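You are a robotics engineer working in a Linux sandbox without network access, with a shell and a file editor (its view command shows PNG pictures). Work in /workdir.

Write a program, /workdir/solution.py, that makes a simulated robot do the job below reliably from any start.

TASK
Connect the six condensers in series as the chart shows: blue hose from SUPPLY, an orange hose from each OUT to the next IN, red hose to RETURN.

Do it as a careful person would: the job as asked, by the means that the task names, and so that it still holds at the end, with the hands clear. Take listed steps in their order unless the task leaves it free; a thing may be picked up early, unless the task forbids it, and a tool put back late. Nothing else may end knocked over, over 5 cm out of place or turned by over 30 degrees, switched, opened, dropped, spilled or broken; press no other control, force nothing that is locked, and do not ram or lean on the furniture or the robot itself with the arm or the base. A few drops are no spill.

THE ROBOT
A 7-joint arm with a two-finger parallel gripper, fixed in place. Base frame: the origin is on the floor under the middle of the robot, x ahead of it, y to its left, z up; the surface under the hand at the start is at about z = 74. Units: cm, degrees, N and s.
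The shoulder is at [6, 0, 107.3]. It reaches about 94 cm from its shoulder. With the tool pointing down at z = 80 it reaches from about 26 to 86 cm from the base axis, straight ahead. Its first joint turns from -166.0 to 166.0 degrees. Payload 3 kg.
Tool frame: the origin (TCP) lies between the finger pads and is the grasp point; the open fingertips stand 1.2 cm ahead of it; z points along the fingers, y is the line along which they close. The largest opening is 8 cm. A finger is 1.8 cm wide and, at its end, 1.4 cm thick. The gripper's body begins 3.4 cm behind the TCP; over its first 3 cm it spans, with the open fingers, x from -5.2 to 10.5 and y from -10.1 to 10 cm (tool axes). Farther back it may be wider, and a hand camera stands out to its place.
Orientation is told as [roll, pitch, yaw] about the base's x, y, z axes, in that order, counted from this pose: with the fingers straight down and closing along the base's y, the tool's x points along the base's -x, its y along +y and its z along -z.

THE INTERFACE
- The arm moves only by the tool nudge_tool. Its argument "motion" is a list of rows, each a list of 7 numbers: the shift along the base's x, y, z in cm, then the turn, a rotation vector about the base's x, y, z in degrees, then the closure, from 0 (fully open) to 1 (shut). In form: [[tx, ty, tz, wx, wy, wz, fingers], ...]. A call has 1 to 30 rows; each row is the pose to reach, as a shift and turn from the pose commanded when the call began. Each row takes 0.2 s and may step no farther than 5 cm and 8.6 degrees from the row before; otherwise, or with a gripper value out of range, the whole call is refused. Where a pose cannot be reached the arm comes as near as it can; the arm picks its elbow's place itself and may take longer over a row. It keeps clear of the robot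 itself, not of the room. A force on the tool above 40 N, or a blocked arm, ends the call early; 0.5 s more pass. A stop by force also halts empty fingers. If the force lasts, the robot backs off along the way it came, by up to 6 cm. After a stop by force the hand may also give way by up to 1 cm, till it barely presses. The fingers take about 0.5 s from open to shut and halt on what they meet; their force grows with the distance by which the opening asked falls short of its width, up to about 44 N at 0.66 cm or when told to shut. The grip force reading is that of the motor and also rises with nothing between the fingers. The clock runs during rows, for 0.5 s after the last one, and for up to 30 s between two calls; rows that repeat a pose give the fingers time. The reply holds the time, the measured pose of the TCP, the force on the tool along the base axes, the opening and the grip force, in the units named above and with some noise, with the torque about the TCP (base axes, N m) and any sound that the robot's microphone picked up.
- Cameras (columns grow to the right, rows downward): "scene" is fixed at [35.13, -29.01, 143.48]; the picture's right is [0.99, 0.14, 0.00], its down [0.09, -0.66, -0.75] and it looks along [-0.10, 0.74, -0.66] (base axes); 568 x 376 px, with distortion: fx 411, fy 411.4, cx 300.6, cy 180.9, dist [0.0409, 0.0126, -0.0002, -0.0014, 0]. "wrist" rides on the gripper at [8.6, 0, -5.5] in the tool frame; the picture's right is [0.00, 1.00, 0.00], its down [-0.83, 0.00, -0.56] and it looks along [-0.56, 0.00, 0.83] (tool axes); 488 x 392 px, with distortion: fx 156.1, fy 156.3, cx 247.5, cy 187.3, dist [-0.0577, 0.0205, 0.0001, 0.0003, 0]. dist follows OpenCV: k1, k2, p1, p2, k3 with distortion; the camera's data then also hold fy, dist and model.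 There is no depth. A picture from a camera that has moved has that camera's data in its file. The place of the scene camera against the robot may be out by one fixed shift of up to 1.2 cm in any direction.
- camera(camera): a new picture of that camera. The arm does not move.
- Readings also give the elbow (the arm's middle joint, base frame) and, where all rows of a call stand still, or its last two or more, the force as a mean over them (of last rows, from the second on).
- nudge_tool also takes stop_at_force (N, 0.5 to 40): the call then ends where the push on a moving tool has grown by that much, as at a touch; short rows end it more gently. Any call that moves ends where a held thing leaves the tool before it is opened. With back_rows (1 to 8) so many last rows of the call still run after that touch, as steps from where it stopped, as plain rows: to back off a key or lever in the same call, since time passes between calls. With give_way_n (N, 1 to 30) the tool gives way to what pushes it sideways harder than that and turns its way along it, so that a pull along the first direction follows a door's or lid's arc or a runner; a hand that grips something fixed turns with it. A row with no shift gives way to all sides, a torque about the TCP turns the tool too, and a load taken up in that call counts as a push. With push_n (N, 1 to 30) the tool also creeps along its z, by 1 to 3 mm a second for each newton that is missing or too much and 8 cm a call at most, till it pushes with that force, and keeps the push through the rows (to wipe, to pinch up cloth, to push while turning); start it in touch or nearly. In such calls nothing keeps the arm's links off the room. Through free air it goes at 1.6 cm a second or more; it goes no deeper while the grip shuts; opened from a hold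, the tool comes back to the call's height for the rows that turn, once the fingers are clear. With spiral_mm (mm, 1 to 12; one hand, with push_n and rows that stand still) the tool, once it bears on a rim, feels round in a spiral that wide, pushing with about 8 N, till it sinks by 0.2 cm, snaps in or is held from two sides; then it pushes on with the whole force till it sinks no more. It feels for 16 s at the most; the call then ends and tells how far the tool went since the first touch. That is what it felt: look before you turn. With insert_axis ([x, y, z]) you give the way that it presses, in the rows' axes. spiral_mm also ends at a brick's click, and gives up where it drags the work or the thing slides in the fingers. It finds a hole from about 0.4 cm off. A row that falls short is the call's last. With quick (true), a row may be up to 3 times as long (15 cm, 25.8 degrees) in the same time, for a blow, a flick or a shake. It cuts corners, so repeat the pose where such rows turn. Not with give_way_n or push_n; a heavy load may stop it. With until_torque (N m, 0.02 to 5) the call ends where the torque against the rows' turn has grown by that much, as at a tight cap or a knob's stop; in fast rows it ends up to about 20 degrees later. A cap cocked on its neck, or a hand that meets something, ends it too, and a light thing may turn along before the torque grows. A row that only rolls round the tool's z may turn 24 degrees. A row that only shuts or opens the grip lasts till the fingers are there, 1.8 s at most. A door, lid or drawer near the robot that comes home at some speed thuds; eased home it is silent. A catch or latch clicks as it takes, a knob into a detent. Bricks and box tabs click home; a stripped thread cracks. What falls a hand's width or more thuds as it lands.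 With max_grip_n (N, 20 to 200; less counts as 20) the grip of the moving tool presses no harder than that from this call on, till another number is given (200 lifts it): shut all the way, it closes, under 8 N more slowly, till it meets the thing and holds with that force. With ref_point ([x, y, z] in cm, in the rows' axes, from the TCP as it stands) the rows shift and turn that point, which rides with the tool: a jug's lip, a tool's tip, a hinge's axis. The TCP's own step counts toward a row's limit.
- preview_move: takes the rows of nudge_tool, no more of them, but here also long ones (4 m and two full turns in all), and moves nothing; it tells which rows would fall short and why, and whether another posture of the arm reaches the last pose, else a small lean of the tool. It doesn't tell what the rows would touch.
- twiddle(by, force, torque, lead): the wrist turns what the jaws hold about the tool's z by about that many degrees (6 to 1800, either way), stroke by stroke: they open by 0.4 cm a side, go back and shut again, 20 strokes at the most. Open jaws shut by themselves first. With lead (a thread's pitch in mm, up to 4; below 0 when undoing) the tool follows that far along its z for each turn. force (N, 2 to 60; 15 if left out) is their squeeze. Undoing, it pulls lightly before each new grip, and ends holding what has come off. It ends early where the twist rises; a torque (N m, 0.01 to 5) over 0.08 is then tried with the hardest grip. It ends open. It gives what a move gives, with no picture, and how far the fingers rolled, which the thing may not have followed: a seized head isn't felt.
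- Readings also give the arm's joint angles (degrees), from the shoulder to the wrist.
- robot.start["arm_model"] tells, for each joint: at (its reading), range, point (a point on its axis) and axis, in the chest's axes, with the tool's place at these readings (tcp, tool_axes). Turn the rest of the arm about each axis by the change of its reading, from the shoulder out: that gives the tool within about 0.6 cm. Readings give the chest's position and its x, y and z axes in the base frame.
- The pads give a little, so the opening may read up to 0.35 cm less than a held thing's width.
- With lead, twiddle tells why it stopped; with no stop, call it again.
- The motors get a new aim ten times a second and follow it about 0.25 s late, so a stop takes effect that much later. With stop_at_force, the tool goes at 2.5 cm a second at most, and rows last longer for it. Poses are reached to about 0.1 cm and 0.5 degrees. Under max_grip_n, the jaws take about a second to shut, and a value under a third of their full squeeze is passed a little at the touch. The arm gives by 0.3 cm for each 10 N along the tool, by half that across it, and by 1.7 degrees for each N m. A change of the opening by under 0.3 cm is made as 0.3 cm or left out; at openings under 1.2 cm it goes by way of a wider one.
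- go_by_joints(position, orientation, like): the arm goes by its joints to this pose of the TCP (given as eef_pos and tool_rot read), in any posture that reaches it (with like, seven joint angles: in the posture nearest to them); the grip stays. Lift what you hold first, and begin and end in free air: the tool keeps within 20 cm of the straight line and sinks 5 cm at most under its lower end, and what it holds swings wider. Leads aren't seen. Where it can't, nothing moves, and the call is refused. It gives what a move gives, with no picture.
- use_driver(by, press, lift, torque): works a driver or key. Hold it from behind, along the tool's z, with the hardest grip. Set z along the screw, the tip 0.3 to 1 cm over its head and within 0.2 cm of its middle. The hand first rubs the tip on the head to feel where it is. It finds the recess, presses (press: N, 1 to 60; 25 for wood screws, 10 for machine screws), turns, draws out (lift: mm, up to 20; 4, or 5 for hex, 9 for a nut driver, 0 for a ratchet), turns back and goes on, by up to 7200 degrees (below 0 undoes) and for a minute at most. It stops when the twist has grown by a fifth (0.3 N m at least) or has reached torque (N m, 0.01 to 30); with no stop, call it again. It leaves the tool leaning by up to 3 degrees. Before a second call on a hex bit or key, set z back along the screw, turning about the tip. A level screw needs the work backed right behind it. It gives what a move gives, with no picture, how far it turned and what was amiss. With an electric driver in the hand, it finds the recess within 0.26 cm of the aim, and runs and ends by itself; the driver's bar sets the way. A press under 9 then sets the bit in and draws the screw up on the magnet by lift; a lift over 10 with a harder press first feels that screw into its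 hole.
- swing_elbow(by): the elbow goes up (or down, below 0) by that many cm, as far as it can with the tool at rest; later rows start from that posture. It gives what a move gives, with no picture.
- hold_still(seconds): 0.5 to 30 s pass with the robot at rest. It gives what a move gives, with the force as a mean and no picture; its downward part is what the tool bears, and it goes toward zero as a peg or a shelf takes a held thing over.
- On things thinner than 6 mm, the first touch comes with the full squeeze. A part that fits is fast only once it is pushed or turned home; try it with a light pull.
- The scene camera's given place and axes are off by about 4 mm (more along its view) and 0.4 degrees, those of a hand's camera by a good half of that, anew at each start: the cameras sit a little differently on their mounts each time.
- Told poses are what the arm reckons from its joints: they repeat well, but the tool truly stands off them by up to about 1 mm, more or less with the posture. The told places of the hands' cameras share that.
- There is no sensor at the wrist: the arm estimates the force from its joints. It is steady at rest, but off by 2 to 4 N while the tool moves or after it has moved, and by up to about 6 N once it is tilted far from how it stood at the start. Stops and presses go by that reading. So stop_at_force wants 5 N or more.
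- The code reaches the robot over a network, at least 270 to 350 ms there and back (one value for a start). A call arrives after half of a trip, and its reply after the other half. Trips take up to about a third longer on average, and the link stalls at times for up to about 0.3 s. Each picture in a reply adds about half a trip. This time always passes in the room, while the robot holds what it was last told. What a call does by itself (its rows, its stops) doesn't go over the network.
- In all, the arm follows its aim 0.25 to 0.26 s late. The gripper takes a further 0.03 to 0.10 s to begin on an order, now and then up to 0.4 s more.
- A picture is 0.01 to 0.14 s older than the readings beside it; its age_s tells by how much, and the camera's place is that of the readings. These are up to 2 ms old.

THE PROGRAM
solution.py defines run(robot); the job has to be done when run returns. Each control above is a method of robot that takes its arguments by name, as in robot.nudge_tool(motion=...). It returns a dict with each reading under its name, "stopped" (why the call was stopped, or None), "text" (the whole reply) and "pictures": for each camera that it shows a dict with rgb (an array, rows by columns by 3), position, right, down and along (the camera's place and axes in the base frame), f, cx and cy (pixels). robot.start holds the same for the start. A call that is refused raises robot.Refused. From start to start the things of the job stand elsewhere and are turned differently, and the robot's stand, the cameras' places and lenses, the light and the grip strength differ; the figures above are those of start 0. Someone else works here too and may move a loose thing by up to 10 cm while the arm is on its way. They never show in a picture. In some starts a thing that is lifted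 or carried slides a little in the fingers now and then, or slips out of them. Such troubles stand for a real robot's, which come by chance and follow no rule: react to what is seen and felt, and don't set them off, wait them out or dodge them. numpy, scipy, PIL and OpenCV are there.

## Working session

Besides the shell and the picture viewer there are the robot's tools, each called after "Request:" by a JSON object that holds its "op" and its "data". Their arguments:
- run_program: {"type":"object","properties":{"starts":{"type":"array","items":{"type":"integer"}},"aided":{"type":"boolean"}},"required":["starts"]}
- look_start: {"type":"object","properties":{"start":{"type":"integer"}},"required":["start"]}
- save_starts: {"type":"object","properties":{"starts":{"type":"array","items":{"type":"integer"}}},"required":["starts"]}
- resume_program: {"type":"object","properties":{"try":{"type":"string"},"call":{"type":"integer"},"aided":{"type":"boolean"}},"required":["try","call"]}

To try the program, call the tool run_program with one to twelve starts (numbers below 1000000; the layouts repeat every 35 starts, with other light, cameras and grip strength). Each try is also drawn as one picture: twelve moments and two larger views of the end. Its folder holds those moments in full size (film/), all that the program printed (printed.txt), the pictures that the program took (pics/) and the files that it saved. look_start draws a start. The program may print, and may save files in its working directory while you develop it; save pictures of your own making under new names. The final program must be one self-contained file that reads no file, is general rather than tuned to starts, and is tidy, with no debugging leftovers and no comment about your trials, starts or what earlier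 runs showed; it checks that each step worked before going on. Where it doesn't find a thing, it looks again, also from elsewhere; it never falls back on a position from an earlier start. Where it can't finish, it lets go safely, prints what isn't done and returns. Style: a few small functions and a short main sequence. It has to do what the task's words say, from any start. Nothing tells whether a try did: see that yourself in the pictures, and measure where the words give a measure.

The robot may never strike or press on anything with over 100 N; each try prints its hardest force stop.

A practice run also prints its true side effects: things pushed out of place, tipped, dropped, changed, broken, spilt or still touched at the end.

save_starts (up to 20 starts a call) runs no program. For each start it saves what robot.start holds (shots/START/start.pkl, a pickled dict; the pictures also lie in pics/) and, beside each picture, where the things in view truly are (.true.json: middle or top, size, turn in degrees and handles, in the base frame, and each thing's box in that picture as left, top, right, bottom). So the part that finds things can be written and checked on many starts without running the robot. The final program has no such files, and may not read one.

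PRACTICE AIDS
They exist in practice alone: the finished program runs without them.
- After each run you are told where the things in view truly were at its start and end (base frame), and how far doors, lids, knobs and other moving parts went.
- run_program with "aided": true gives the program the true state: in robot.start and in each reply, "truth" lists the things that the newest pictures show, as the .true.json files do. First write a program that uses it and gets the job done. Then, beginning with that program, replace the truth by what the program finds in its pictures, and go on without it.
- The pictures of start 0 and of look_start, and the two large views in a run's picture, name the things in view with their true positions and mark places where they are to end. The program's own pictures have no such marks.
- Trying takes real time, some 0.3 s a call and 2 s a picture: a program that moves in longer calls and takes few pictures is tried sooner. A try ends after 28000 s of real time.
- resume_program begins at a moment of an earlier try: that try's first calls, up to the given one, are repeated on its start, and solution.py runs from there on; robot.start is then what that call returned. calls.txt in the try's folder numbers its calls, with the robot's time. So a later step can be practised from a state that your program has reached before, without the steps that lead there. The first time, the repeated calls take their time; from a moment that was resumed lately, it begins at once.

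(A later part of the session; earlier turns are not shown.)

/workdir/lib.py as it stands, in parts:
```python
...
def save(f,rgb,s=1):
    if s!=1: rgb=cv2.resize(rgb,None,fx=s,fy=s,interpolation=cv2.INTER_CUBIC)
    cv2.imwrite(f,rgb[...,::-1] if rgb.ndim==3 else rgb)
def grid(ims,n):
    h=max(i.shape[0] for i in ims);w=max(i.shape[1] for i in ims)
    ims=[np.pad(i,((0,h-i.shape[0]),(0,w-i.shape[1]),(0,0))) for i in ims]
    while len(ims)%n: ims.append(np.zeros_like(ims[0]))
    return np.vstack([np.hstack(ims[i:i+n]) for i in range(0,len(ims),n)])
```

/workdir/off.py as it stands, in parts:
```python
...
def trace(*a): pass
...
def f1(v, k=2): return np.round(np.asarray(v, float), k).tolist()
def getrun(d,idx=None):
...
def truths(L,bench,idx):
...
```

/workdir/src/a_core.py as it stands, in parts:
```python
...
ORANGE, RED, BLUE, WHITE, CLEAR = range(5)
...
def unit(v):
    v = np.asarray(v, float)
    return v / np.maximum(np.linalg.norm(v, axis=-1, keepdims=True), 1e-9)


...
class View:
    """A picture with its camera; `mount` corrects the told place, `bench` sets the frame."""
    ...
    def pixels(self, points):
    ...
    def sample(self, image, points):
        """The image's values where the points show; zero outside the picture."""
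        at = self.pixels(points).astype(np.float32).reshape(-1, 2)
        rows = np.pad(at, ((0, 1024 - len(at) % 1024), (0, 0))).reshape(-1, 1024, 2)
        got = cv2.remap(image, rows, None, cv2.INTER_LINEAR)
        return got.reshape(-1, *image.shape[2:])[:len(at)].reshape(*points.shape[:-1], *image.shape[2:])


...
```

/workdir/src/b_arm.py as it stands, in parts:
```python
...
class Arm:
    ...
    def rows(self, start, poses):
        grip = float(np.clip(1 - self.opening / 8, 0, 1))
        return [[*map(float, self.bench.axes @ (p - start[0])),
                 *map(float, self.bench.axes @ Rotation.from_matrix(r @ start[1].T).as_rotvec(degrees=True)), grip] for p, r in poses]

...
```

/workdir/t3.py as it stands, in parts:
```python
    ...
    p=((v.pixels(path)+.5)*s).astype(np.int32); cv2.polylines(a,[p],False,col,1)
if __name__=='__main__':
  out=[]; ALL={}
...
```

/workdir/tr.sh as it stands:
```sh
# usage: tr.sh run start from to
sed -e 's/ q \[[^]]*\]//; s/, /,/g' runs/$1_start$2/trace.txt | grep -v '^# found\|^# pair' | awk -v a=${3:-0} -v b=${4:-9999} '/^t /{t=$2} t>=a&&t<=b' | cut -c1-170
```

```bash
cd /workdir && sh tr.sh 013 9 0 400 | awk '/in hand/{c++} c>=1' | grep -v "pic\|choices" | cut -c1-90 | head -120
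```

```text
# in hand [-0.25,-0.0,0.87] [0.77,0.0,0.64] -> [-0.28,-0.12,0.86] 0.85
# ports [0,1,2,4] [-0.03,-0.06,-0.02] 0.1
t 120.5 [-0.33,-0.87,3.62] e 0.03 0.4 F [2,2,-1] g 1.16  
t 121.7 [-0.23,-0.83,2.83] e 0.10 0.2 F [3,1,-1] g 1.16  
t 122.8 [-0.33,-0.89,2.72] e 0.06 0.2 F [2,1,-1] g 1.16  
t 123.9 [-0.24,-0.8,2.83] e 0.10 0.2 F [2,1,-1] g 1.16  
t 124.9 [-0.32,-0.88,2.7] e 0.07 0.6 F [2,0,-1] g 1.16  
t 127.2 [-0.3,-0.9,2.16] e 0.31 0.1 F [4,-1,4] g 1.16  
# poke 0 [-0.0,-0.04,-0.26]
t 128.3 [-0.32,-0.91,2.35] e 0.31 0.2 F [3,2,-1] g 1.16  
t 129.4 [-0.27,-0.62,2.79] e 0.05 0.4 F [2,0,-2] g 1.16  
t 131.7 [-0.32,-0.67,2.31] e 0.38 0.3 F [4,-1,6] g 1.16  
# poke 0.2 [-0.02,0.19,-0.11]
t 132.8 [-0.27,-0.63,2.39] e 0.43 0.3 F [3,0,0] g 1.16  
t 134.0 [-0.33,-1.11,2.85] e 0.09 0.2 F [3,2,-1] g 1.16  
t 135.1 [-0.33,-1.05,2.77] e 0.01 0.2 F [3,1,-1] g 1.16  
t 137.3 [-0.33,-0.99,2.15] e 0.24 0.2 F [4,0,4] g 1.16  
# poke -0.2 [-0.04,-0.12,-0.27]
t 138.4 [-0.34,-0.97,2.35] e 0.30 0.3 F [3,1,-1] g 1.16  
t 139.9 [-0.21,-0.56,2.88] e 0.15 0.6 F [3,1,-2] g 1.16  
t 141.0 [-0.23,-0.4,2.72] e 0.09 0.2 F [3,1,-2] g 1.16  
t 142.1 [-0.19,-0.52,2.83] e 0.09 0.2 F [3,1,-2] g 1.16  
t 143.3 [-0.27,-0.45,2.74] e 0.05 0.4 F [2,2,-2] g 1.16  
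t 145.7 [-0.26,-0.42,2.32] e 0.43 0.4 F [4,-1,7] g 1.16  
# poke 0.4 [0.04,0.45,-0.1]
t 146.8 [-0.25,-0.41,2.33] e 0.49 0.4 F [3,1,-2] g 1.16  
t 148.1 [-0.36,-1.29,2.79] e 0.04 0.4 F [2,1,-2] g 1.16  
t 150.4 [-0.36,-1.25,2.33] e 0.39 0.3 F [3,0,6] g 1.16  
# poke -0.4 [-0.07,-0.38,-0.09]
t 151.5 [-0.38,-1.29,2.4] e 0.43 0.3 F [2,1,-2] g 1.16  
t 153.1 [-0.12,-0.28,2.83] e 0.09 0.4 F [1,1,-1] g 1.16  
t 154.2 [-0.26,-0.24,2.71] e 0.09 0.2 F [1,1,-2] g 1.16  
t 155.3 [-0.12,-0.3,2.84] e 0.11 0.4 F [1,1,-1] g 1.16  
t 156.4 [-0.29,-0.27,2.73] e 0.10 0.1 F [1,1,-1] g 1.16  
t 158.8 [-0.24,-0.25,2.3] e 0.42 0.2 F [2,0,7] g 1.16  
# poke 0.6 [0.06,0.62,-0.12]
t 159.8 [-0.29,-0.23,2.42] e 0.38 0.2 F [1,1,-1] g 1.16  
t 161.4 [-0.34,-1.45,2.73] e 0.07 0.2 F [1,1,-1] g 1.16  
t 162.7 [-0.46,-1.5,2.76] e 0.07 0.4 F [1,1,-2] g 1.16  
t 163.8 [-0.34,-1.45,2.78] e 0.06 0.4 F [2,1,-1] g 1.16  
t 164.9 [-0.37,-1.46,2.77] e 0.03 0.2 F [1,1,0] g 1.16  
t 167.2 [-0.41,-1.47,2.33] e 0.41 0.5 F [4,0,8] g 1.16  
# poke -0.6 [-0.12,-0.61,-0.09]
t 168.3 [-0.42,-1.51,2.41] e 0.42 0.4 F [2,2,-1] g 1.16  
t 169.6 [-0.42,-1.51,8.43] e 0.02 0.0 F [3,0,-2] g 1.16  
t 174.2 [8.81,-14.64,6.94] e 0.04 0.4 F [1,2,2] g 1.16  
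t 179.4 [8.78,-18.54,-3.0] e 0.10 0.1 F [1,0,2] g 1.16  
t 180.9 [8.78,-18.53,-2.98] e 0.02 0.0 F [1,0,2] g 2.38  
t 182.7 [8.83,-18.53,-0.01] e 0.06 0.0 F [1,-2,2] g 2.38  
t 185.6 [-5.07,-14.09,13.07] e 0.14 0.3 F [2,-1,1] g 1.25  
t 186.9 [-4.91,-14.01,12.95] e 0.10 0.3 F [2,0,0] g 1.25  
t 189.3 [6.94,-16.95,13.02] e 0.09 0.3 F [0,0,1] g 1.25  
t 191.8 [19.03,-14.04,13.0] e 0.05 0.2 F [2,2,0] g 1.25  
t 194.2 [31.01,-16.96,13.03] e 0.05 0.2 F [2,1,-2] g 1.25  
t 196.7 [42.99,-13.98,12.94] e 0.06 0.2 F [1,0,2] g 1.25  
t 199.1 [54.99,-16.98,13.04] e 0.05 0.3 F [1,-1,0] g 1.25  
# grasp 0.26 [8.95,-18.52,-3.25] [0.01,-0.64,-0.77] [0.0,0.0,-1.0] 2.6 True
t 226.1 [8.94,-18.57,3.66] e 0.10 0.3 F [0,0,-1] g 2.97  
t 228.8 [8.99,-18.48,-0.17] e 0.10 0.3 F [1,0,2] g 2.97  
# close [8.96,-18.97,-4.15] [0.01,-1.0,-0.0] -> [8.91,-18.94,-4.15] [0.01,-1.0,0.0] 0.76
t 230.8 [8.88,-18.49,-1.52] e 0.07 0.4 F [0,0,1] g 2.57  
t 231.8 [8.9,-18.5,-1.39] e 0.07 0.5 F [-1,0,1] g 2.57  
t 232.9 [8.93,-18.47,-1.49] e 0.04 0.5 F [0,0,0] g 2.57  
t 234.4 [8.93,-18.46,-2.72] e 0.07 0.1 F [0,0,0] g 2.57  
t 237.5 [8.9,-18.46,-3.39] e 0.37 0.1 F [1,-1,1] g 2.57  stopped in row 11: the force on t
# touch 0.13
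t 238.8 [8.89,-18.48,-3.28] e 0.02 0.1 F [0,-1,0] g 2.57  
t 240.1 [8.88,-18.49,-3.29] e 0.01 0.0 F [0,-1,0] g 1.16  
# held [-0.21,-0.02,0.95] [0.76,0.0,0.64]
t 242.1 [8.9,-18.57,4.74] e 0.09 0.0 F [0,-2,2] g 1.16  
t 247.4 [-0.01,-1.93,12.0] e 0.07 0.4 F [2,-1,-1] g 1.16  
t 249.1 [-0.12,-0.89,7.5] e 0.07 0.3 F [4,2,-2] g 1.16  
# in hand [-0.21,-0.0,0.95] [0.76,0.0,0.64] -> [-0.19,-0.1,0.97] 0.83
# ports [0,1,2,4] [-0.07,-0.11,-0.01] 0.15
t 251.3 [-0.28,-0.9,3.77] e 0.05 0.2 F [3,-1,-1] g 1.16  
t 252.6 [-0.37,-0.96,2.94] e 0.06 0.2 F [3,-1,-1] g 1.16  
t 254.9 [-0.34,-0.99,2.29] e 0.20 0.2 F [3,-1,4] g 1.16  
# poke 0 [-0.02,-0.05,-0.27]
t 256.0 [-0.36,-1.0,2.57] e 0.22 0.3 F [2,0,-1] g 1.16  
t 257.0 [-0.32,-0.68,2.88] e 0.08 0.3 F [1,0,-2] g 1.16  
t 258.3 [-0.24,-0.76,2.98] e 0.09 0.2 F [1,0,-2] g 1.16  
t 259.5 [-0.33,-0.7,2.82] e 0.11 0.5 F [1,-1,-2] g 1.16  
t 260.7 [-0.23,-0.78,2.94] e 0.08 0.2 F [0,-1,-2] g 1.16  
t 263.0 [-0.3,-0.85,2.26] e 0.19 0.1 F [1,-1,3] g 1.16  
# poke 0.2 [0.03,0.09,-0.3]
t 266.1 [-0.28,-0.83,1.49] e 0.53 0.5 F [3,-2,12] g 1.16 snap 
# push [0.04,0.11,-1.07] True
t 267.4 [-0.28,-0.82,1.5] e 0.72 0.5 F [0,0,-1] g 1.16  
t 269.0 [-0.25,-0.79,1.52] e 0.04 0.3 F [1,0,-1] g 1.85  
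t 270.9 [-0.2,-3.71,1.55] e 0.10 0.0 F [2,1,-1] g 1.85  
t 272.7 [-0.39,-10.04,7.01] e 0.10 0.3 F [1,1,0] g 1.85  
t 274.0 [0.78,-9.05,6.96] e 0.10 0.3 F [2,1,0] g 7.99  
t 276.4 [5.67,-9.96,12.0] e 0.05 0.1 F [2,1,1] g 7.99  
t 279.4 [9.61,-9.06,7.04] e 0.11 0.3 F [2,1,0] g 7.99  
# grasp 0.08 [3.89,-0.65,2.39] [-0.16,0.59,-0.79] [-0.18,0.98,-0.08] 2.6 False
t 285.5 [4.43,-3.64,6.6] e 0.05 0.6 F [2,0,0] g 3.0  
t 288.2 [4.51,-3.56,2.58] e 0.08 0.2 F [1,-1,0] g 3.0  
# close [3.81,-0.43,1.92] [-0.06,-0.09,-0.99] -> [3.8,-0.52,1.98] [-0.06,-0.01,-1.0] 0.79
t 290.1 [4.11,-2.5,2.42] e 0.10 0.2 F [0,1,-1] g 2.61  
t 291.2 [4.28,-2.54,2.43] e 0.08 0.2 F [0,1,-1] g 2.61  
t 292.2 [4.17,-2.62,2.42] e 0.07 0.3 F [0,1,-1] g 2.61  
t 293.3 [4.18,-2.61,2.42] e 0.06 0.3 F [0,1,-1] g 2.61  
t 294.9 [3.98,-1.37,2.45] e 0.03 0.4 F [1,1,-1] g 2.61  
t 296.2 [3.89,-0.77,2.41] e 0.02 0.1 F [1,1,-1] g 2.61  
t 297.6 [3.9,-0.77,2.41] e 0.01 0.0 F [1,1,0] g 1.19  
# held [0.09,0.03,0.51] [0.67,-0.0,0.74]
t 298.8 [3.85,-0.72,4.41] e 0.08 0.1 F [2,0,-2] g 1.19  
t 300.5 [4.73,-0.36,7.52] e 0.10 0.2 F [2,-1,-2] g 1.19  
# in hand [0.09,0.0,0.51] [0.67,-0.0,0.74] -> [0.05,-0.11,0.45] 0.86
# ports [1,2,3,4] [-0.03,-0.03,-0.02] 0.05
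t 302.8 [4.55,-0.25,3.63] e 0.05 0.1 F [2,2,-2] g 1.19  
t 304.1 [4.53,-0.24,2.83] e 0.07 0.3 F [0,3,-1] g 1.19  
t 305.2 [4.6,-0.32,2.79] e 0.06 0.1 F [0,2,-2] g 1.19  
t 307.6 [4.55,-0.37,2.21] e 0.28 0.1 F [-1,0,4] g 1.19  
# poke 0 [-0.0,-0.08,-0.23]
t 308.6 [4.56,-0.37,2.42] e 0.29 0.2 F [-1,0,-1] g 1.19  
t 309.7 [4.59,-0.05,2.76] e 0.07 0.1 F [1,1,-2] g 1.19  
t 310.8 [4.56,-0.07,2.77] e 0.04 0.1 F [0,1,-1] g 1.19  
t 313.1 [4.52,-0.11,2.41] e 0.49 0.2 F [2,-1,7] g 1.19  
# poke 0.2 [-0.03,0.18,-0.03]
```

```bash
cd /workdir && for s in 0 4 8 9; do echo "== $s"; grep -B1 '^# in hand' runs/013_start$s/trace.txt | grep pic | tr '\n' ' '; echo; done; ls runs/013_start0/pics | head -20; ls runs/013_start0/pics | wc -l; ls runs/013_start0
```

```text
== 0
# pic 20 wall 336 # pic 25 wall 442 # pic 39 wall 690 # pic 47 wall 984 # pic 61 wall 1364 
== 4
# pic 20 wall 338 
== 8
# pic 14 wall 218 # pic 19 wall 329 # pic 24 wall 509 # pic 29 wall 691 
== 9
# pic 14 wall 225 # pic 22 wall 473 # pic 27 wall 563 # pic 32 wall 722 # pic 37 wall 891 
000_scene.json
000_scene.png
000_wrist.json
000_wrist.png
010_wrist.json
010_wrist.png
012_wrist.json
012_wrist.png
015_wrist.json
015_wrist.png
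018_wrist.json
018_wrist.png
020_wrist.json
020_wrist.png
023_wrist.json
023_wrist.png
025_wrist.json
025_wrist.png
029_wrist.json
029_wrist.png
130
calls.txt
film
film.png
log.pkl
pics
printed.txt
solution.py
trace.txt
```

```bash
cd /workdir && cat > ih.py <<'E'
from off import *
items=[(0,20),(0,25),(0,39),(0,47),(0,61),(4,20),(8,19),(8,29)]
ims=[]
for s,i in items:
    L,bench,view=getrun(f'runs/013_start{s}')
    v=view(i); im=v.picture['rgb'].copy()
    c=v.pixels(L[i]['at'][None].astype(float))[0]
    x0,y0=int(c[0])-40,int(c[1])-50
    im=cv2.resize(im[y0:y0+110,x0:x0+80],None,fx=4,fy=4,interpolation=cv2.INTER_CUBIC)
    cv2.putText(im,f'{s}/{i}',(3,14),0,.5,(255,255,0),1); ims.append(im)
    T=truths(L,bench,[i]); T=sorted(T,key=lambda t:np.linalg.norm(t[1]-L[i]['at']))
    if T: print(s,i,T[0][0],f1((T[0][1]-L[i]['at'])@L[i]['frame']),f1(T[0][2]@L[i]['frame']), f1(T[0][2]))
save('v/a.png',grid(ims,4))
E
python3 ih.py
```

```text
0 20 blue [-0.25, 0.06, 1.01] [-0.77, 0.0, -0.64] [0.0, 0.0, 1.0]
0 25 blue [0.2, 0.04, 0.54] [-0.6, 0.01, -0.8] [-0.0, -0.09, 1.0]
0 39 orange [0.1, 0.05, 0.91] [-0.61, 0.02, -0.79] [-0.05, -0.2, 0.98]
0 47 orange [-0.06, 0.02, 0.96] [-0.64, 0.04, -0.77] [-0.06, -0.16, 0.98]
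0 61 orange [-0.05, 0.04, 1.07] [-0.74, 0.0, -0.67] [-0.01, -0.03, 1.0]
4 20 blue [-0.11, 0.0, 1.12] [-0.75, -0.0, -0.66] [-0.0, -0.02, 1.0]
8 19 blue [0.37, -0.09, 0.5] [-0.58, 0.03, -0.82] [-0.03, -0.12, 0.99]
8 29 blue [-0.16, -0.09, 0.86] [-0.38, -0.04, -0.93] [0.05, -0.34, 0.94]
```

View /workdir/v/a.png

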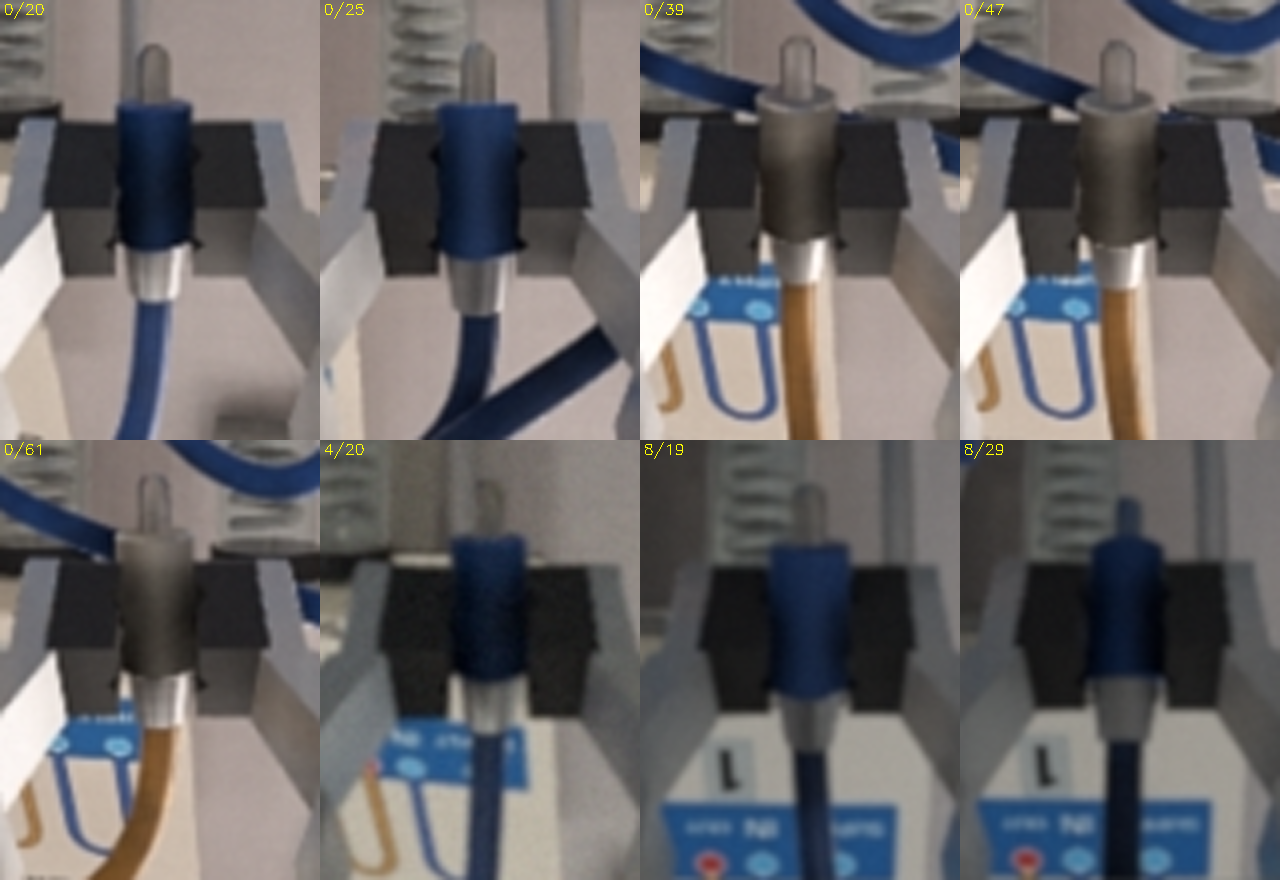

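```bash
cd /workdir && cat > cl.py <<'E'
from off import *
import re,ast
run=sys.argv[1]
for d in sorted(glob.glob(f'runs/{run}_start*')):
    L,bench,view=getrun(d)
    pic=None
    for line in open(d+'/trace.txt'):
        if line.startswith('# pic'): pic=int(line.split()[2])
        if line.startswith('# close'):
            vs=[np.array(ast.literal_eval(x)) for x in re.findall(r'\[[^\]]*\]',line)]
            T=sorted(truths(L,bench,[pic]),key=lambda t:np.linalg.norm(t[1]-vs[2]))
            if T: print(d[-7:],pic,'close',T[0][0],'c',f1(vs[2]),'err',f1(vs[2]-T[0][1]),'ax',f1(vs[3]),'true',f1(-T[0][2]))
        if line.startswith('# in hand'):
            vs=[np.array(ast.literal_eval(x)) for x in re.findall(r'\[[^\]]*\]',line)]
            T=sorted(truths(L,bench,[pic]),key=lambda t:np.linalg.norm(t[1]-L[pic]['at']))
            if T:
                a=-T[0][2]@L[pic]['frame']; c=(T[0][1]-L[pic]['at'])@L[pic]['frame']
                print('     hand pitch exp %.0f true %.0f'%(np.degrees(np.arctan2(vs[1][0],vs[1][2])),np.degrees(np.arctan2(a[0],a[2]))),'centre err',f1(c-vs[0]))
E
python3 cl.py 013
```

```text
_start0 19 close blue c [11.36, -20.53, -4.15] err [0.12, 0.07, 0.18] ax [0.49, -0.87, 0.0] true [-0.48, 0.87, -0.0]
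     hand pitch exp 50 true 50 centre err [-0.03, 0.06, 0.1]
_start0 24 close blue c [4.42, -0.83, 1.99] err [0.19, -0.02, 0.12] ax [0.05, 0.09, -0.99] true [0.01, 0.05, -1.0]
     hand pitch exp 42 true 37 centre err [0.16, 0.04, 0.03]
_start0 38 close orange c [18.84, -17.78, -4.15] err [0.06, 0.12, -0.02] ax [0.44, -0.9, 0.0] true [-0.46, 0.87, 0.17]
     hand pitch exp 49 true 38 centre err [0.29, 0.05, -0.01]
_start0 46 close orange c [19.9, -18.85, -4.15] err [0.08, 0.13, -0.02] ax [0.21, -0.98, 0.0] true [-0.27, 0.95, 0.17]
     hand pitch exp 50 true 40 centre err [0.1, 0.02, 0.04]
_start0 60 close orange c [0.78, -20.86, -4.15] err [0.09, 0.18, 0.18] ax [0.1, -1.0, 0.0] true [-0.14, 0.99, -0.0]
     hand pitch exp 50 true 48 centre err [0.09, 0.04, 0.14]
start12 31 close blue c [1.13, -22.78, -4.15] err [-0.14, 0.02, 0.08] ax [0.22, -0.98, 0.0] true [-0.2, 0.98, -0.03]
     hand pitch exp 50 true 49 centre err [-0.03, 0.03, 0.11]
start12 36 close blue c [2.19, 0.58, 1.98] err [-0.02, -0.19, 0.31] ax [-0.31, 0.26, -0.91] true [0.01, 0.39, -0.92]
start12 40 close blue c [1.96, -0.11, 2.02] err [1.79, -0.34, 0.85] ax [-0.48, -0.53, -0.7] true [0.01, 0.07, -1.0]
start12 44 close blue c [-0.14, 0.18, 1.34] err [-0.25, 0.02, 0.27] ax [0.05, -0.26, -0.96] true [-0.0, 0.07, -1.0]
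start19 31 close blue c [21.38, -20.99, -4.15] err [-0.19, 0.16, -0.0] ax [-0.15, -0.99, 0.0] true [0.14, 0.99, -0.0]
     hand pitch exp 50 true 50 centre err [0.07, 0.02, 0.11]
start19 39 close blue c [21.35, -19.0, -4.15] err [-0.15, 0.24, -0.0] ax [0.02, -1.0, 0.0] true [-0.01, 1.0, -0.09]
     hand pitch exp 49 true 45 centre err [0.14, 0.09, 0.08]
_start4 19 close blue c [9.08, -24.91, -4.15] err [0.02, 0.1, 0.05] ax [-0.1, -1.0, 0.0] true [0.1, 0.99, -0.0]
     hand pitch exp 50 true 49 centre err [0.07, 0.0, 0.16]
_start5 19 close blue c [12.39, -18.57, -4.15] err [-0.17, 0.1, 0.13] ax [-0.2, -0.98, 0.0] true [0.2, 0.98, -0.0]
_start5 32 close blue c [14.55, -20.17, -4.15] err [-0.16, 0.17, 0.03] ax [-0.06, -1.0, 0.0] true [0.06, 1.0, -0.0]
     hand pitch exp 50 true 49 centre err [0.05, 0.03, 0.15]
_start5 40 close blue c [14.34, -19.06, -4.15] err [-0.2, 0.17, 0.03] ax [0.02, -1.0, 0.0] true [-0.02, 1.0, -0.05]
_start8 13 close blue c [10.11, -19.62, -4.15] err [-0.07, 0.25, 0.16] ax [0.06, -1.0, 0.0] true [-0.06, 1.0, -0.0]
     hand pitch exp 50 true 48 centre err [0.15, -0.08, 0.36]
_start8 18 close blue c [3.8, 0.52, 2.04] err [-0.13, 0.17, 0.15] ax [-0.05, 0.19, -0.98] true [0.0, 0.05, -1.0]
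     hand pitch exp 42 true 35 centre err [0.2, -0.09, -0.01]
_start8 23 close blue c [5.22, -1.83, 1.9] err [-0.14, 0.3, 0.11] ax [0.07, -0.34, -0.94] true [0.02, 0.31, -0.95]
     hand pitch exp 42 true 35 centre err [0.05, -0.06, 0.22]
_start8 28 close blue c [-0.03, -0.1, 1.11] err [-0.16, -0.01, 0.22] ax [-0.01, -0.42, -0.91] true [0.0, 0.03, -1.0]
     hand pitch exp 42 true 22 centre err [-0.08, -0.09, 0.19]
_start9 13 close blue c [8.78, -19.56, -4.15] err [0.18, 0.15, 0.24] ax [-0.14, -0.99, 0.0] true [0.13, 0.99, -0.0]
     hand pitch exp 50 true 49 centre err [0.05, 0.01, 0.19]
_start9 21 close blue c [8.91, -18.94, -4.15] err [0.14, 0.21, 0.14] ax [0.01, -1.0, 0.0] true [-0.03, 1.0, -0.05]
     hand pitch exp 50 true 48 centre err [0.17, 0.01, 0.16]
_start9 26 close blue c [3.8, -0.52, 1.98] err [0.12, -0.06, 0.17] ax [-0.06, -0.01, -1.0] true [0.01, 0.05, -1.0]
     hand pitch exp 42 true 39 centre err [0.0, 0.04, 0.23]
_start9 31 close blue c [5.17, -1.81, 1.95] err [0.13, -0.02, 0.24] ax [0.09, -0.13, -0.99] true [0.05, 0.22, -0.97]
     hand pitch exp 42 true 38 centre err [0.07, -0.04, 0.18]
_start9 36 close blue c [5.11, -1.79, 2.0] err [0.14, 0.07, 0.29] ax [0.1, -0.29, -0.95] true [0.05, 0.22, -0.97]
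     hand pitch exp 30 true 17 centre err [-0.68, 0.0, 0.56]
```

```bash
cd /workdir && cat > ds.py <<'E'
from off import *
import re,ast
def inhand(runs):
    out=[]
    for d in sorted(sum([glob.glob(f'runs/{r}_start*') for r in runs],[])):
        L,bench,view=getrun(d); pic=None
        for line in open(d+'/trace.txt'):
            if line.startswith('# pic'): pic=int(line.split()[2])
            if line.startswith('# in hand'):
                vs=[np.array(ast.literal_eval(x)) for x in re.findall(r'\[[^\]]*\]',line)]
                T=sorted(truths(L,bench,[pic]),key=lambda t:np.linalg.norm(t[1]-L[pic]['at']))
                if not T or np.linalg.norm(T[0][1]-L[pic]['at'])>3: continue
                at,fr=L[pic]['at'],L[pic]['frame']
                a=-T[0][2]@fr; c=(T[0][1]-at)@fr
                v=view(pic); v=View(v.picture,bench,L[-1]['mount'])
                out.append(dict(name=d[5:]+'/%d'%pic,view=v,at=at,frame=fr,colour={'blue':BLUE,'red':RED,'orange':ORANGE}[T[0][0]],c0=vs[0],a0=vs[1],c=c,a=a,gap=L[pic]['gap']))
    return out
E
cat > z.py <<'E'
from ds import *
D=inhand(['013'])
ims=[]
for k in (0,2,5,6):
    d=D[k]; v=d['view']; im=v.picture['rgb']
    c=v.pixels(d['at'][None].astype(float))[0]; x0,y0=int(c[0])-16,int(c[1])-46
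    ims.append(cv2.resize(im[y0:y0+80,x0:x0+32],None,fx=10,fy=10,interpolation=cv2.INTER_CUBIC))
save('v/a.png',grid(ims,4))
E
python3 z.py
```

```text
(no output)
```

View /workdir/v/a.png

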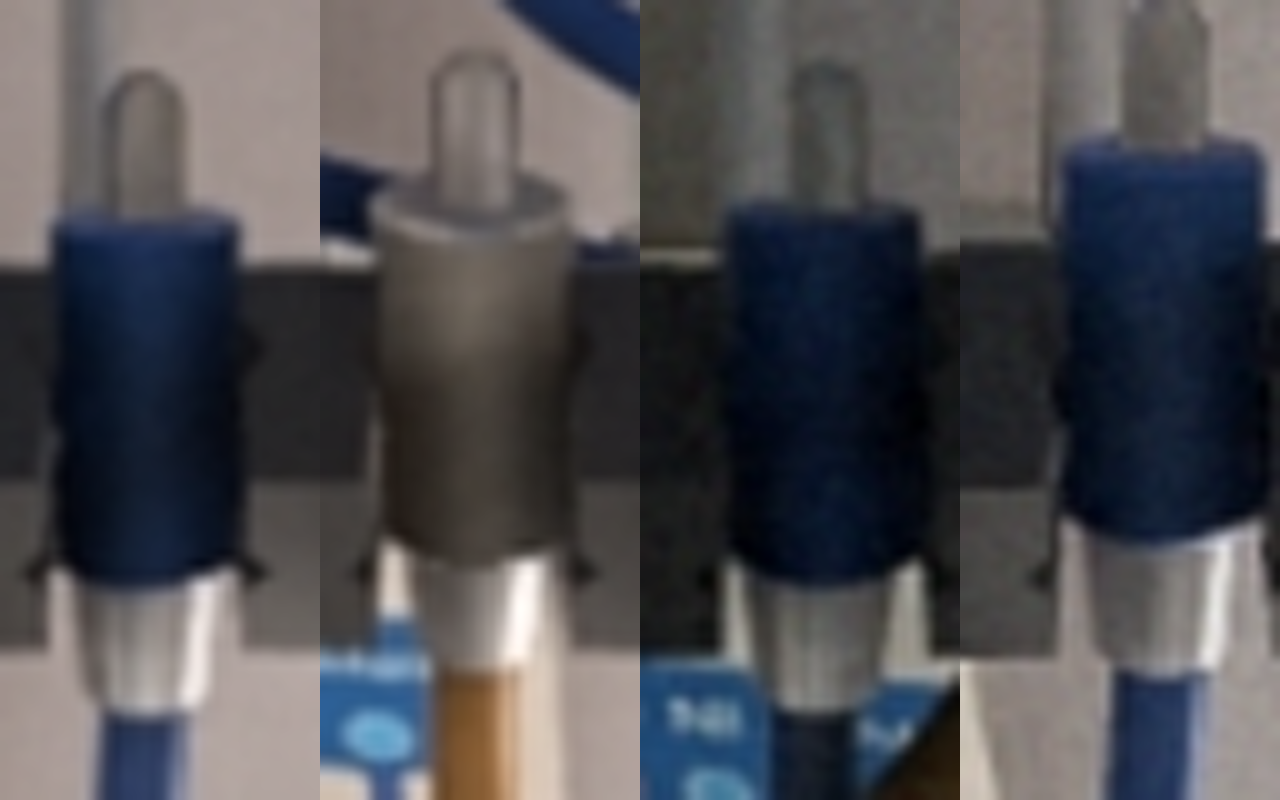

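```bash
cd /workdir && cat > ef.py <<'E'
from ds import *
def outline_rows(P):
    R,sb,sf,rt,st,fl,fr0,fr1=P
    sides=[(s,R,a) for s in (-0.8,-0.4,0.3,0.6,0.9) for a in (-90,90)]+[(s,rt,a) for s in (1.4,1.7) for a in (-90,90)]+[(-1.1-fl*t,fr0+(fr1-fr0)*t,a) for t in (.35,.75) for a in (-90,90)]
    rims=[(sb,R,a) for a in (-55,-33,-11,11,33,55)]+[(sf,R,a) for a in (-60,-36,-12,12,36,60)]+[(-1.1-fl,fr1,a) for a in (-35,-12,12,35)]
    far=[(sf,R,a) for a in (-135,-115,115,135)]+[(sb,R,a) for a in (-115,115)]
    return np.array(sides),np.array(rims),np.array(far)
P0=[0.65,-1.1,1.1,0.25,1.85,0.8,0.5,0.4]
def edge_score(views,centres,axes,P=P0,h=0.8,g0=15,W=None,parts=False):
    sides,rims,far=outline_rows(P); total=0
    for view in views:
        sight=unit(view.eye-centres); facing=np.sum(sight*axes,1,keepdims=True)
        across=unit(np.cross(axes,sight)); toward,upward=np.cross(across,axes),np.cross(sight,across)
        upward*=np.sign(np.sum(upward*axes,1,keepdims=True))
        px=(np.linalg.norm(view.eye-centres,axis=1)/view.picture['f'])[:,None,None]*h
        def at(rows):
            s,r,a=rows[:,0],rows[:,1],np.radians(rows[:,2])
            return centres[:,None]+s[:,None]*axes[:,None]+(r*np.sin(a))[:,None]*across[:,None]+(r*np.cos(a))[:,None]*toward[:,None]
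        def con(p,n):
            return np.linalg.norm(view.sample(view.rgb,p+px*n)-view.sample(view.rgb,p-px*n),axis=-1)
        ca=np.radians([-45,-15,15,45]); n=np.sin(ca)[:,None]*across[:,None]+np.cos(ca)[:,None]*upward[:,None]
        cap=con((centres+P[4]*axes)[:,None]+P[3]*n,n)
        g=np.c_[con(at(sides),across[:,None]),con(at(rims),upward[:,None]),con(at(far),upward[:,None]),cap]
        g=np.log1p(g/g0)
        w=np.ones(g.shape) if W is None else np.tile(W,(len(g),1))
        total=total+(g*w).sum(1)/w.sum(1)
    return g if parts else total
def cem(fun,dim,n=300,it=10,seed=0):
    rnd=np.random.default_rng(seed); mean,cov=np.zeros(dim),np.eye(dim)
    for k in range(it):
        t=rnd.multivariate_normal(mean,cov,n); s=fun(t,k); b=t[np.argsort(s)[-n//8:]]
        mean,cov=b.mean(0),0.25*cov+0.9*np.cov(b.T)
    return mean,s.max()
def fit_hand(d,P=P0,W=None,g0=15,pitch=None,sig=0.5):
    v=d['view']; v.rgb=cv2.GaussianBlur(v.picture['rgb'].astype(np.float32),(0,0),sig)
    p0=np.degrees(np.arctan2(d['a0'][0],d['a0'][2]))
    def poses(t):
        p=np.radians(p0+t[:,3]*8 if pitch is None else np.full(len(t),pitch))
        a=np.c_[np.sin(p),t[:,4]*0.02,np.cos(p)]
        c=d['c0']+t[:,:3]*[.25,.12,.25]
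        return c,unit(a)
    def fun(t,k):
        c,a=poses(t); return edge_score([v],d['at']+c@d['frame'].T,a@d['frame'].T,P,h=max(0.8,2.0-0.4*k),g0=g0,W=W)
    m,s=cem(fun,5); c,a=poses(m[None]); return c[0],a[0],s
def pitch(a): return np.degrees(np.arctan2(a[0],a[2]))
if __name__=='__main__':
    D=inhand(['013'])
    for d in D:
        c,a,s=fit_hand(d)
        sight=unit(d['c']-[8.6,0,-5.5]); e=c-d['c']; tip=(c+2.1*a)-(d['c']+2.1*d['a']); nrm=np.array([-d['a'][2],0,d['a'][0]])
        print(d['name'],d['colour'],'pitch exp %.0f true %.1f fit %.1f'%(pitch(d['a0']),pitch(d['a']),pitch(a)),'depth %.2f'%(e@sight),'y %.2f'%e[1],'ax %.2f'%(e@d['a']),'tip n %.2f'%(tip@nrm),'(prior %.2f)'%(((d['c0']+2.1*d['a0'])-(d['c']+2.1*d['a']))@nrm),'s %.2f'%s)
E
python3 ef.py
```

```text
013_start0/20 2 pitch exp 50 true 50.1 fit 40.0 depth 0.26 y -0.17 ax -0.26 tip n 0.57 (prior -0.09) s 1.59
013_start0/25 2 pitch exp 42 true 36.9 fit 39.5 depth 0.28 y -0.14 ax -0.18 tip n 0.19 (prior -0.07) s 1.47
013_start0/39 0 pitch exp 49 true 37.8 fit 54.0 depth 0.51 y -0.16 ax -0.17 tip n -0.07 (prior -0.19) s 1.30
013_start0/47 0 pitch exp 50 true 40.0 fit 46.8 depth 0.37 y -0.14 ax -0.19 tip n 0.11 (prior -0.32) s 1.29
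013_start0/61 0 pitch exp 50 true 48.1 fit 39.3 depth 0.21 y -0.17 ax -0.24 tip n 0.49 (prior -0.12) s 1.19
013_start12/32 2 pitch exp 50 true 48.9 fit 42.1 depth 0.08 y 0.11 ax -0.19 tip n 0.29 (prior -0.14) s 1.42
013_start19/32 2 pitch exp 50 true 50.3 fit 41.1 depth 0.12 y 0.17 ax -0.11 tip n 0.43 (prior -0.04) s 1.61
013_start19/40 2 pitch exp 49 true 44.8 fit 38.8 depth 0.07 y 0.11 ax -0.14 tip n 0.27 (prior -0.13) s 1.54
013_start4/20 2 pitch exp 50 true 48.8 fit 42.8 depth 0.26 y 0.03 ax -0.31 tip n 0.42 (prior -0.12) s 1.30
013_start5/33 2 pitch exp 50 true 49.1 fit 39.7 depth 0.23 y 0.15 ax -0.21 tip n 0.54 (prior -0.11) s 1.55
013_start8/14 2 pitch exp 50 true 48.1 fit 41.6 depth 0.36 y 0.13 ax -0.27 tip n 0.55 (prior -0.25) s 1.33
013_start8/19 2 pitch exp 42 true 35.3 fit 39.0 depth 0.34 y 0.13 ax -0.19 tip n 0.20 (prior -0.08) s 1.10
013_start8/24 2 pitch exp 42 true 34.8 fit 40.1 depth 0.34 y 0.12 ax -0.19 tip n 0.15 (prior -0.35) s 1.15
013_start8/29 2 pitch exp 42 true 22.1 fit 26.7 depth 0.46 y 0.12 ax -0.02 tip n 0.31 (prior -0.86) s 1.10
013_start9/14 2 pitch exp 50 true 48.9 fit 42.3 depth 0.32 y -0.13 ax -0.28 tip n 0.51 (prior -0.16) s 1.36
013_start9/22 2 pitch exp 50 true 47.6 fit 40.7 depth 0.26 y -0.11 ax -0.25 tip n 0.48 (prior -0.09) s 1.38
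013_start9/27 2 pitch exp 42 true 39.2 fit 40.0 depth 0.20 y -0.15 ax -0.25 tip n 0.15 (prior -0.25) s 1.34
013_start9/32 2 pitch exp 42 true 38.1 fit 39.8 depth 0.25 y -0.10 ax -0.28 tip n 0.18 (prior -0.19) s 1.32
013_start9/37 2 pitch exp 30 true 16.7 fit 38.4 depth 0.05 y -0.07 ax -0.18 tip n -0.66 (prior -1.29) s 1.19
```

```bash
cd /workdir && grep -m2 -A12 '"hose coupling"' shots/0/pics/*wrist.true.json | tr -d '\n ' | cut -c1-400; echo; cat > ef2.py <<'E'
from ef import *
from scipy.optimize import minimize
D=inhand(['013'])
P=np.array(P0)
for it in range(4):
    fits=[fit_hand(d,P,pitch=pitch(d['a'])) for d in D]
    def cost(P): return -np.mean([edge_score([d['view']],(d['at']+d['frame']@c)[None],(d['frame']@a)[None],P)[0] for d,(c,a,s) in zip(D,fits)])
    for k in (0,1,2,3,4,5,6,7):
        ds=np.arange(-.12,.121,.01); cs=[cost(P+np.eye(8)[k]*x) for x in ds]
        P[k]+=ds[np.argmin(cs)]
    print(f1(P),cost(P),'depth',np.mean([(c-d['c'])@unit(d['c']-[8.6,0,-5.5]) for d,(c,a,s) in zip(D,fits)]))
ims=[]
for k in (0,2,8,13):
    d=D[k]; v=d['view']; im=v.picture['rgb']; c,a,s=fits[k]
    q=v.pixels(d['at'][None].astype(float))[0]; x0,y0=int(q[0])-16,int(q[1])-46
    im=cv2.resize(im[y0:y0+80,x0:x0+32],None,fx=10,fy=10,interpolation=cv2.INTER_CUBIC)
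    C=d['at']+d['frame']@c; A=d['frame']@a; S=unit(v.eye-C); X=unit(np.cross(A,S)); T=np.cross(X,A)
    for s_,r,an in np.vstack(outline_rows(P)).tolist()+[(P[4]+P[3],0,0)]:
        p=(v.pixels((C+s_*A+r*np.sin(np.radians(an))*X+r*np.cos(np.radians(an))*T)[None])[0]-[x0,y0]+.5)*10
        cv2.circle(im,(int(p[0]),int(p[1])),2,(0,255,0),-1)
    ims.append(im)
save('v/a.png',grid(ims,4))
E
python3 ef2.py
```

```text
{"time_s":0.0,"things":[{"name":"bluehose","centre":[23.0,48.5,74.4],"corners":[[15.9,48.4,74.6],[28.0,44.7,74.3],[28.7,46.8,74.3],[19.2,52.0,74.3]],"top_z":74.6,"box":[213,171,240,209]},{"name":"hosecoupling","centre":[15.0,46.8,74.6],"size":[1.3,1.3,4.0],"yaw":-29.0,"tilt":90,"foot_top_z":[74.0,75.3],"box":[210,165,225,173]},{"name":"hosecoupling","centre":[18.8,44.6,74.6],"size":[1.3,1.3,4.0],"

[0.63, -1.1, 1.11, 0.26, 1.83, 0.81, 0.49, 0.39] -1.295883156929575 depth 0.21674899684245885
[0.62, -1.1, 1.11, 0.27, 1.81, 0.82, 0.48, 0.38] -1.302103056986794 depth 0.17366783666014926
[0.62, -1.1, 1.11, 0.27, 1.8, 0.82, 0.49, 0.37] -1.3036095562288494 depth 0.15083813970937102
[0.62, -1.1, 1.11, 0.27, 1.8, 0.82, 0.49, 0.37] -1.3055112193556921 depth 0.1353914472873255
```

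View /workdir/v/a.png

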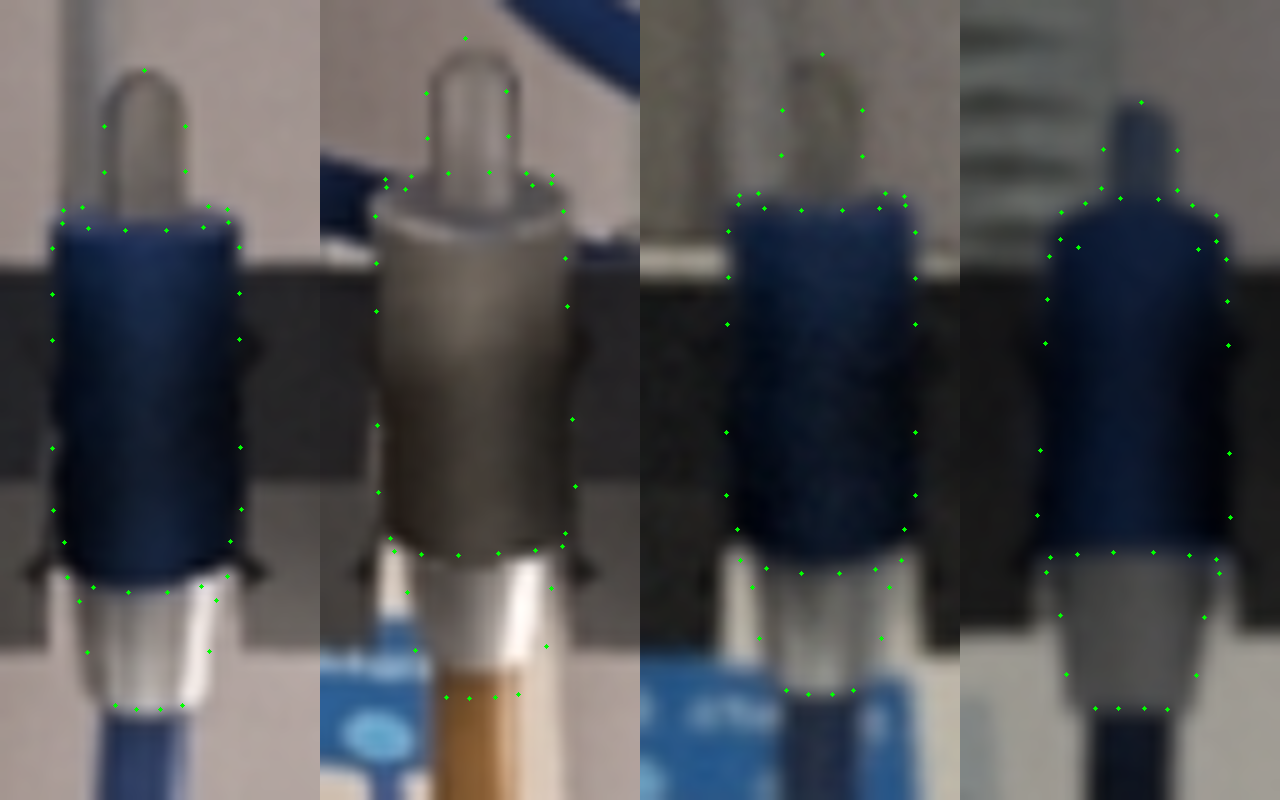

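```bash
cd /workdir && cat > ef.py <<'E'
from ds import *
P0=[0.625,0.26,1.82,0.82,0.5,0.38]
def outline(eye,centres,axes,P):
    R,rt,st,fl,f0,f1_=P
    sight=unit(eye-centres)
    across=unit(np.cross(axes,sight)); toward,upward=np.cross(across,axes),np.cross(sight,across)
    upward*=np.sign(np.sum(upward*axes,1,keepdims=True))
    pts,nrm=[],[]
    def add(s,x,t,n): pts.append(centres+s*axes+x*across+t*toward); nrm.append(n)
    for s,r in [(s,R) for s in (-0.8,-0.4,0.3,0.6,0.9)]+[(1.4,rt),(1.7,rt)]+[(-1.1-fl*t,f0+(f1_-f0)*t) for t in (.35,.75)]:
        for k in (-1,1): add(s,k*r,0,across)
    for s,r,neck,xs in ((1.1,R,rt,(-.52,-.4,-.08,.08,.4,.52)),(-1.1,R,f0,(-.55,-.33,-.11,.11,.33,.55)),(-1.1-fl,f1_,0.3,(-.2,-.07,.07,.2))):
        shown=np.sum((eye-centres-s*axes)*axes,1,keepdims=True)*s>0
        for x in xs:
            near=np.sqrt(r*r-x*x)
            add(s,x,np.where(shown,np.sqrt(neck**2-x*x) if abs(x)<neck else -near,near),upward)
    for a in np.radians([-45,-15,15,45]):
        n=np.sin(a)*across+np.cos(a)*upward
        pts.append(centres+st*axes+rt*n); nrm.append(n)
    return np.stack(pts,1),np.stack(nrm,1)
def edge_score(views,centres,axes,P=P0,h=0.8,g0=15,W=None,parts=False):
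    total=0
    for view in views:
        p,n=outline(view.eye,centres,axes,P)
        px=(np.linalg.norm(view.eye-centres,axis=1)/view.picture['f'])[:,None,None]*h
        g=np.log1p(np.linalg.norm(view.sample(view.rgb,p+px*n)-view.sample(view.rgb,p-px*n),axis=-1)/g0)
        total=total+np.average(g,1,W)
    return g if parts else total
def cem(fun,dim,n=300,it=10,seed=0):
    rnd=np.random.default_rng(seed); mean,cov=np.zeros(dim),np.eye(dim)
    for k in range(it):
        t=rnd.multivariate_normal(mean,cov,n); s=fun(t,k); b=t[np.argsort(s)[-n//8:]]
        mean,cov=b.mean(0),0.25*cov+0.9*np.cov(b.T)
    return mean,s.max()
def fit_hand(d,P=P0,W=None,g0=15,pitch=None,sig=0.5,prior=0.0,h=0.8):
    v=d['view']; v.rgb=cv2.GaussianBlur(v.picture['rgb'].astype(np.float32),(0,0),sig)
    p0=np.degrees(np.arctan2(d['a0'][0],d['a0'][2]))
    def poses(t):
        p=np.radians(p0+t[:,3]*8 if pitch is None else np.full(len(t),pitch))
        a=np.c_[np.sin(p),t[:,4]*0.02,np.cos(p)]
        c=d['c0']+t[:,:3]*[.25,.12,.25]
        return c,unit(a)
    def fun(t,k):
        c,a=poses(t); return edge_score([v],d['at']+c@d['frame'].T,a@d['frame'].T,P,h=max(h,2.0-0.4*k),g0=g0,W=W)-prior*(t**2).sum(1)
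    m,s=cem(fun,5,it=14); c,a=poses(m[None]); return c[0],a[0],s
def pitch(a): return np.degrees(np.arctan2(a[0],a[2]))
def fixsign(d,a):
    w=d['frame']@d['a']; alt=(w*[-1,-1,1])@d['frame']
    if abs(pitch(alt)-pitch(a))<abs(pitch(d['a'])-pitch(a)): d['a']=alt
if __name__=='__main__':
    D=inhand(sys.argv[1:])
    for d in D:
        c,a,s=fit_hand(d); fixsign(d,a)
        sight=unit(d['c']-[8.6,0,-5.5]); e=c-d['c']; tip=(c+2.1*a)-(d['c']+2.1*d['a']); nrm=np.array([-d['a'][2],0,d['a'][0]])
        print(d['name'],d['colour'],'pitch exp %.0f true %.1f fit %.1f'%(pitch(d['a0']),pitch(d['a']),pitch(a)),'depth %.2f'%(e@sight),'y %.2f'%e[1],'ax %.2f'%(e@d['a']),'tip n %.2f'%(tip@nrm),'(prior %.2f)'%(((d['c0']+2.1*d['a0'])-(d['c']+2.1*d['a']))@nrm),'s %.2f'%s)
E
python3 ef.py 013
```

```text
013_start0/20 2 pitch exp 50 true 50.1 fit 44.9 depth 0.18 y -0.19 ax -0.23 tip n 0.32 (prior -0.09) s 1.63
013_start0/25 2 pitch exp 42 true 36.9 fit 41.5 depth 0.24 y -0.14 ax -0.16 tip n 0.07 (prior -0.07) s 1.47
013_start0/39 0 pitch exp 49 true 61.8 fit 56.1 depth 0.37 y -0.13 ax -0.31 tip n 0.47 (prior 0.60) s 1.43
013_start0/47 0 pitch exp 50 true 59.6 fit 52.1 depth 0.35 y -0.15 ax -0.31 tip n 0.53 (prior 0.36) s 1.34
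013_start0/61 0 pitch exp 50 true 48.1 fit 47.7 depth 0.18 y -0.16 ax -0.22 tip n 0.16 (prior -0.12) s 1.26
013_start12/32 2 pitch exp 50 true 48.9 fit 45.8 depth 0.04 y 0.11 ax -0.18 tip n 0.12 (prior -0.14) s 1.42
013_start19/32 2 pitch exp 50 true 50.3 fit 46.9 depth 0.08 y 0.17 ax -0.11 tip n 0.18 (prior -0.04) s 1.63
013_start19/40 2 pitch exp 49 true 44.8 fit 40.9 depth 0.05 y 0.11 ax -0.13 tip n 0.17 (prior -0.13) s 1.56
013_start4/20 2 pitch exp 50 true 48.8 fit 45.8 depth 0.15 y 0.03 ax -0.28 tip n 0.21 (prior -0.12) s 1.29
013_start5/33 2 pitch exp 50 true 49.1 fit 45.5 depth 0.15 y 0.15 ax -0.18 tip n 0.25 (prior -0.11) s 1.55
013_start8/14 2 pitch exp 50 true 48.1 fit 49.0 depth 0.35 y 0.13 ax -0.28 tip n 0.27 (prior -0.25) s 1.35
013_start8/19 2 pitch exp 42 true 35.3 fit 41.3 depth 0.32 y 0.14 ax -0.18 tip n 0.10 (prior -0.08) s 1.09
013_start8/24 2 pitch exp 42 true 34.8 fit 41.5 depth 0.29 y 0.11 ax -0.18 tip n 0.05 (prior -0.35) s 1.15
013_start8/29 2 pitch exp 42 true 22.1 fit 19.0 depth 0.16 y 0.13 ax -0.13 tip n 0.31 (prior -0.86) s 1.17
013_start9/14 2 pitch exp 50 true 48.9 fit 45.5 depth 0.30 y -0.12 ax -0.26 tip n 0.37 (prior -0.16) s 1.36
013_start9/22 2 pitch exp 50 true 47.6 fit 41.9 depth 0.26 y -0.11 ax -0.25 tip n 0.43 (prior -0.09) s 1.38
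013_start9/27 2 pitch exp 42 true 39.2 fit 41.3 depth 0.19 y -0.15 ax -0.24 tip n 0.10 (prior -0.25) s 1.30
013_start9/32 2 pitch exp 42 true 38.1 fit 41.2 depth 0.22 y -0.09 ax -0.27 tip n 0.09 (prior -0.19) s 1.29
013_start9/37 2 pitch exp 30 true 42.5 fit 40.5 depth -0.02 y -0.09 ax -0.18 tip n 0.04 (prior -0.41) s 1.16
```

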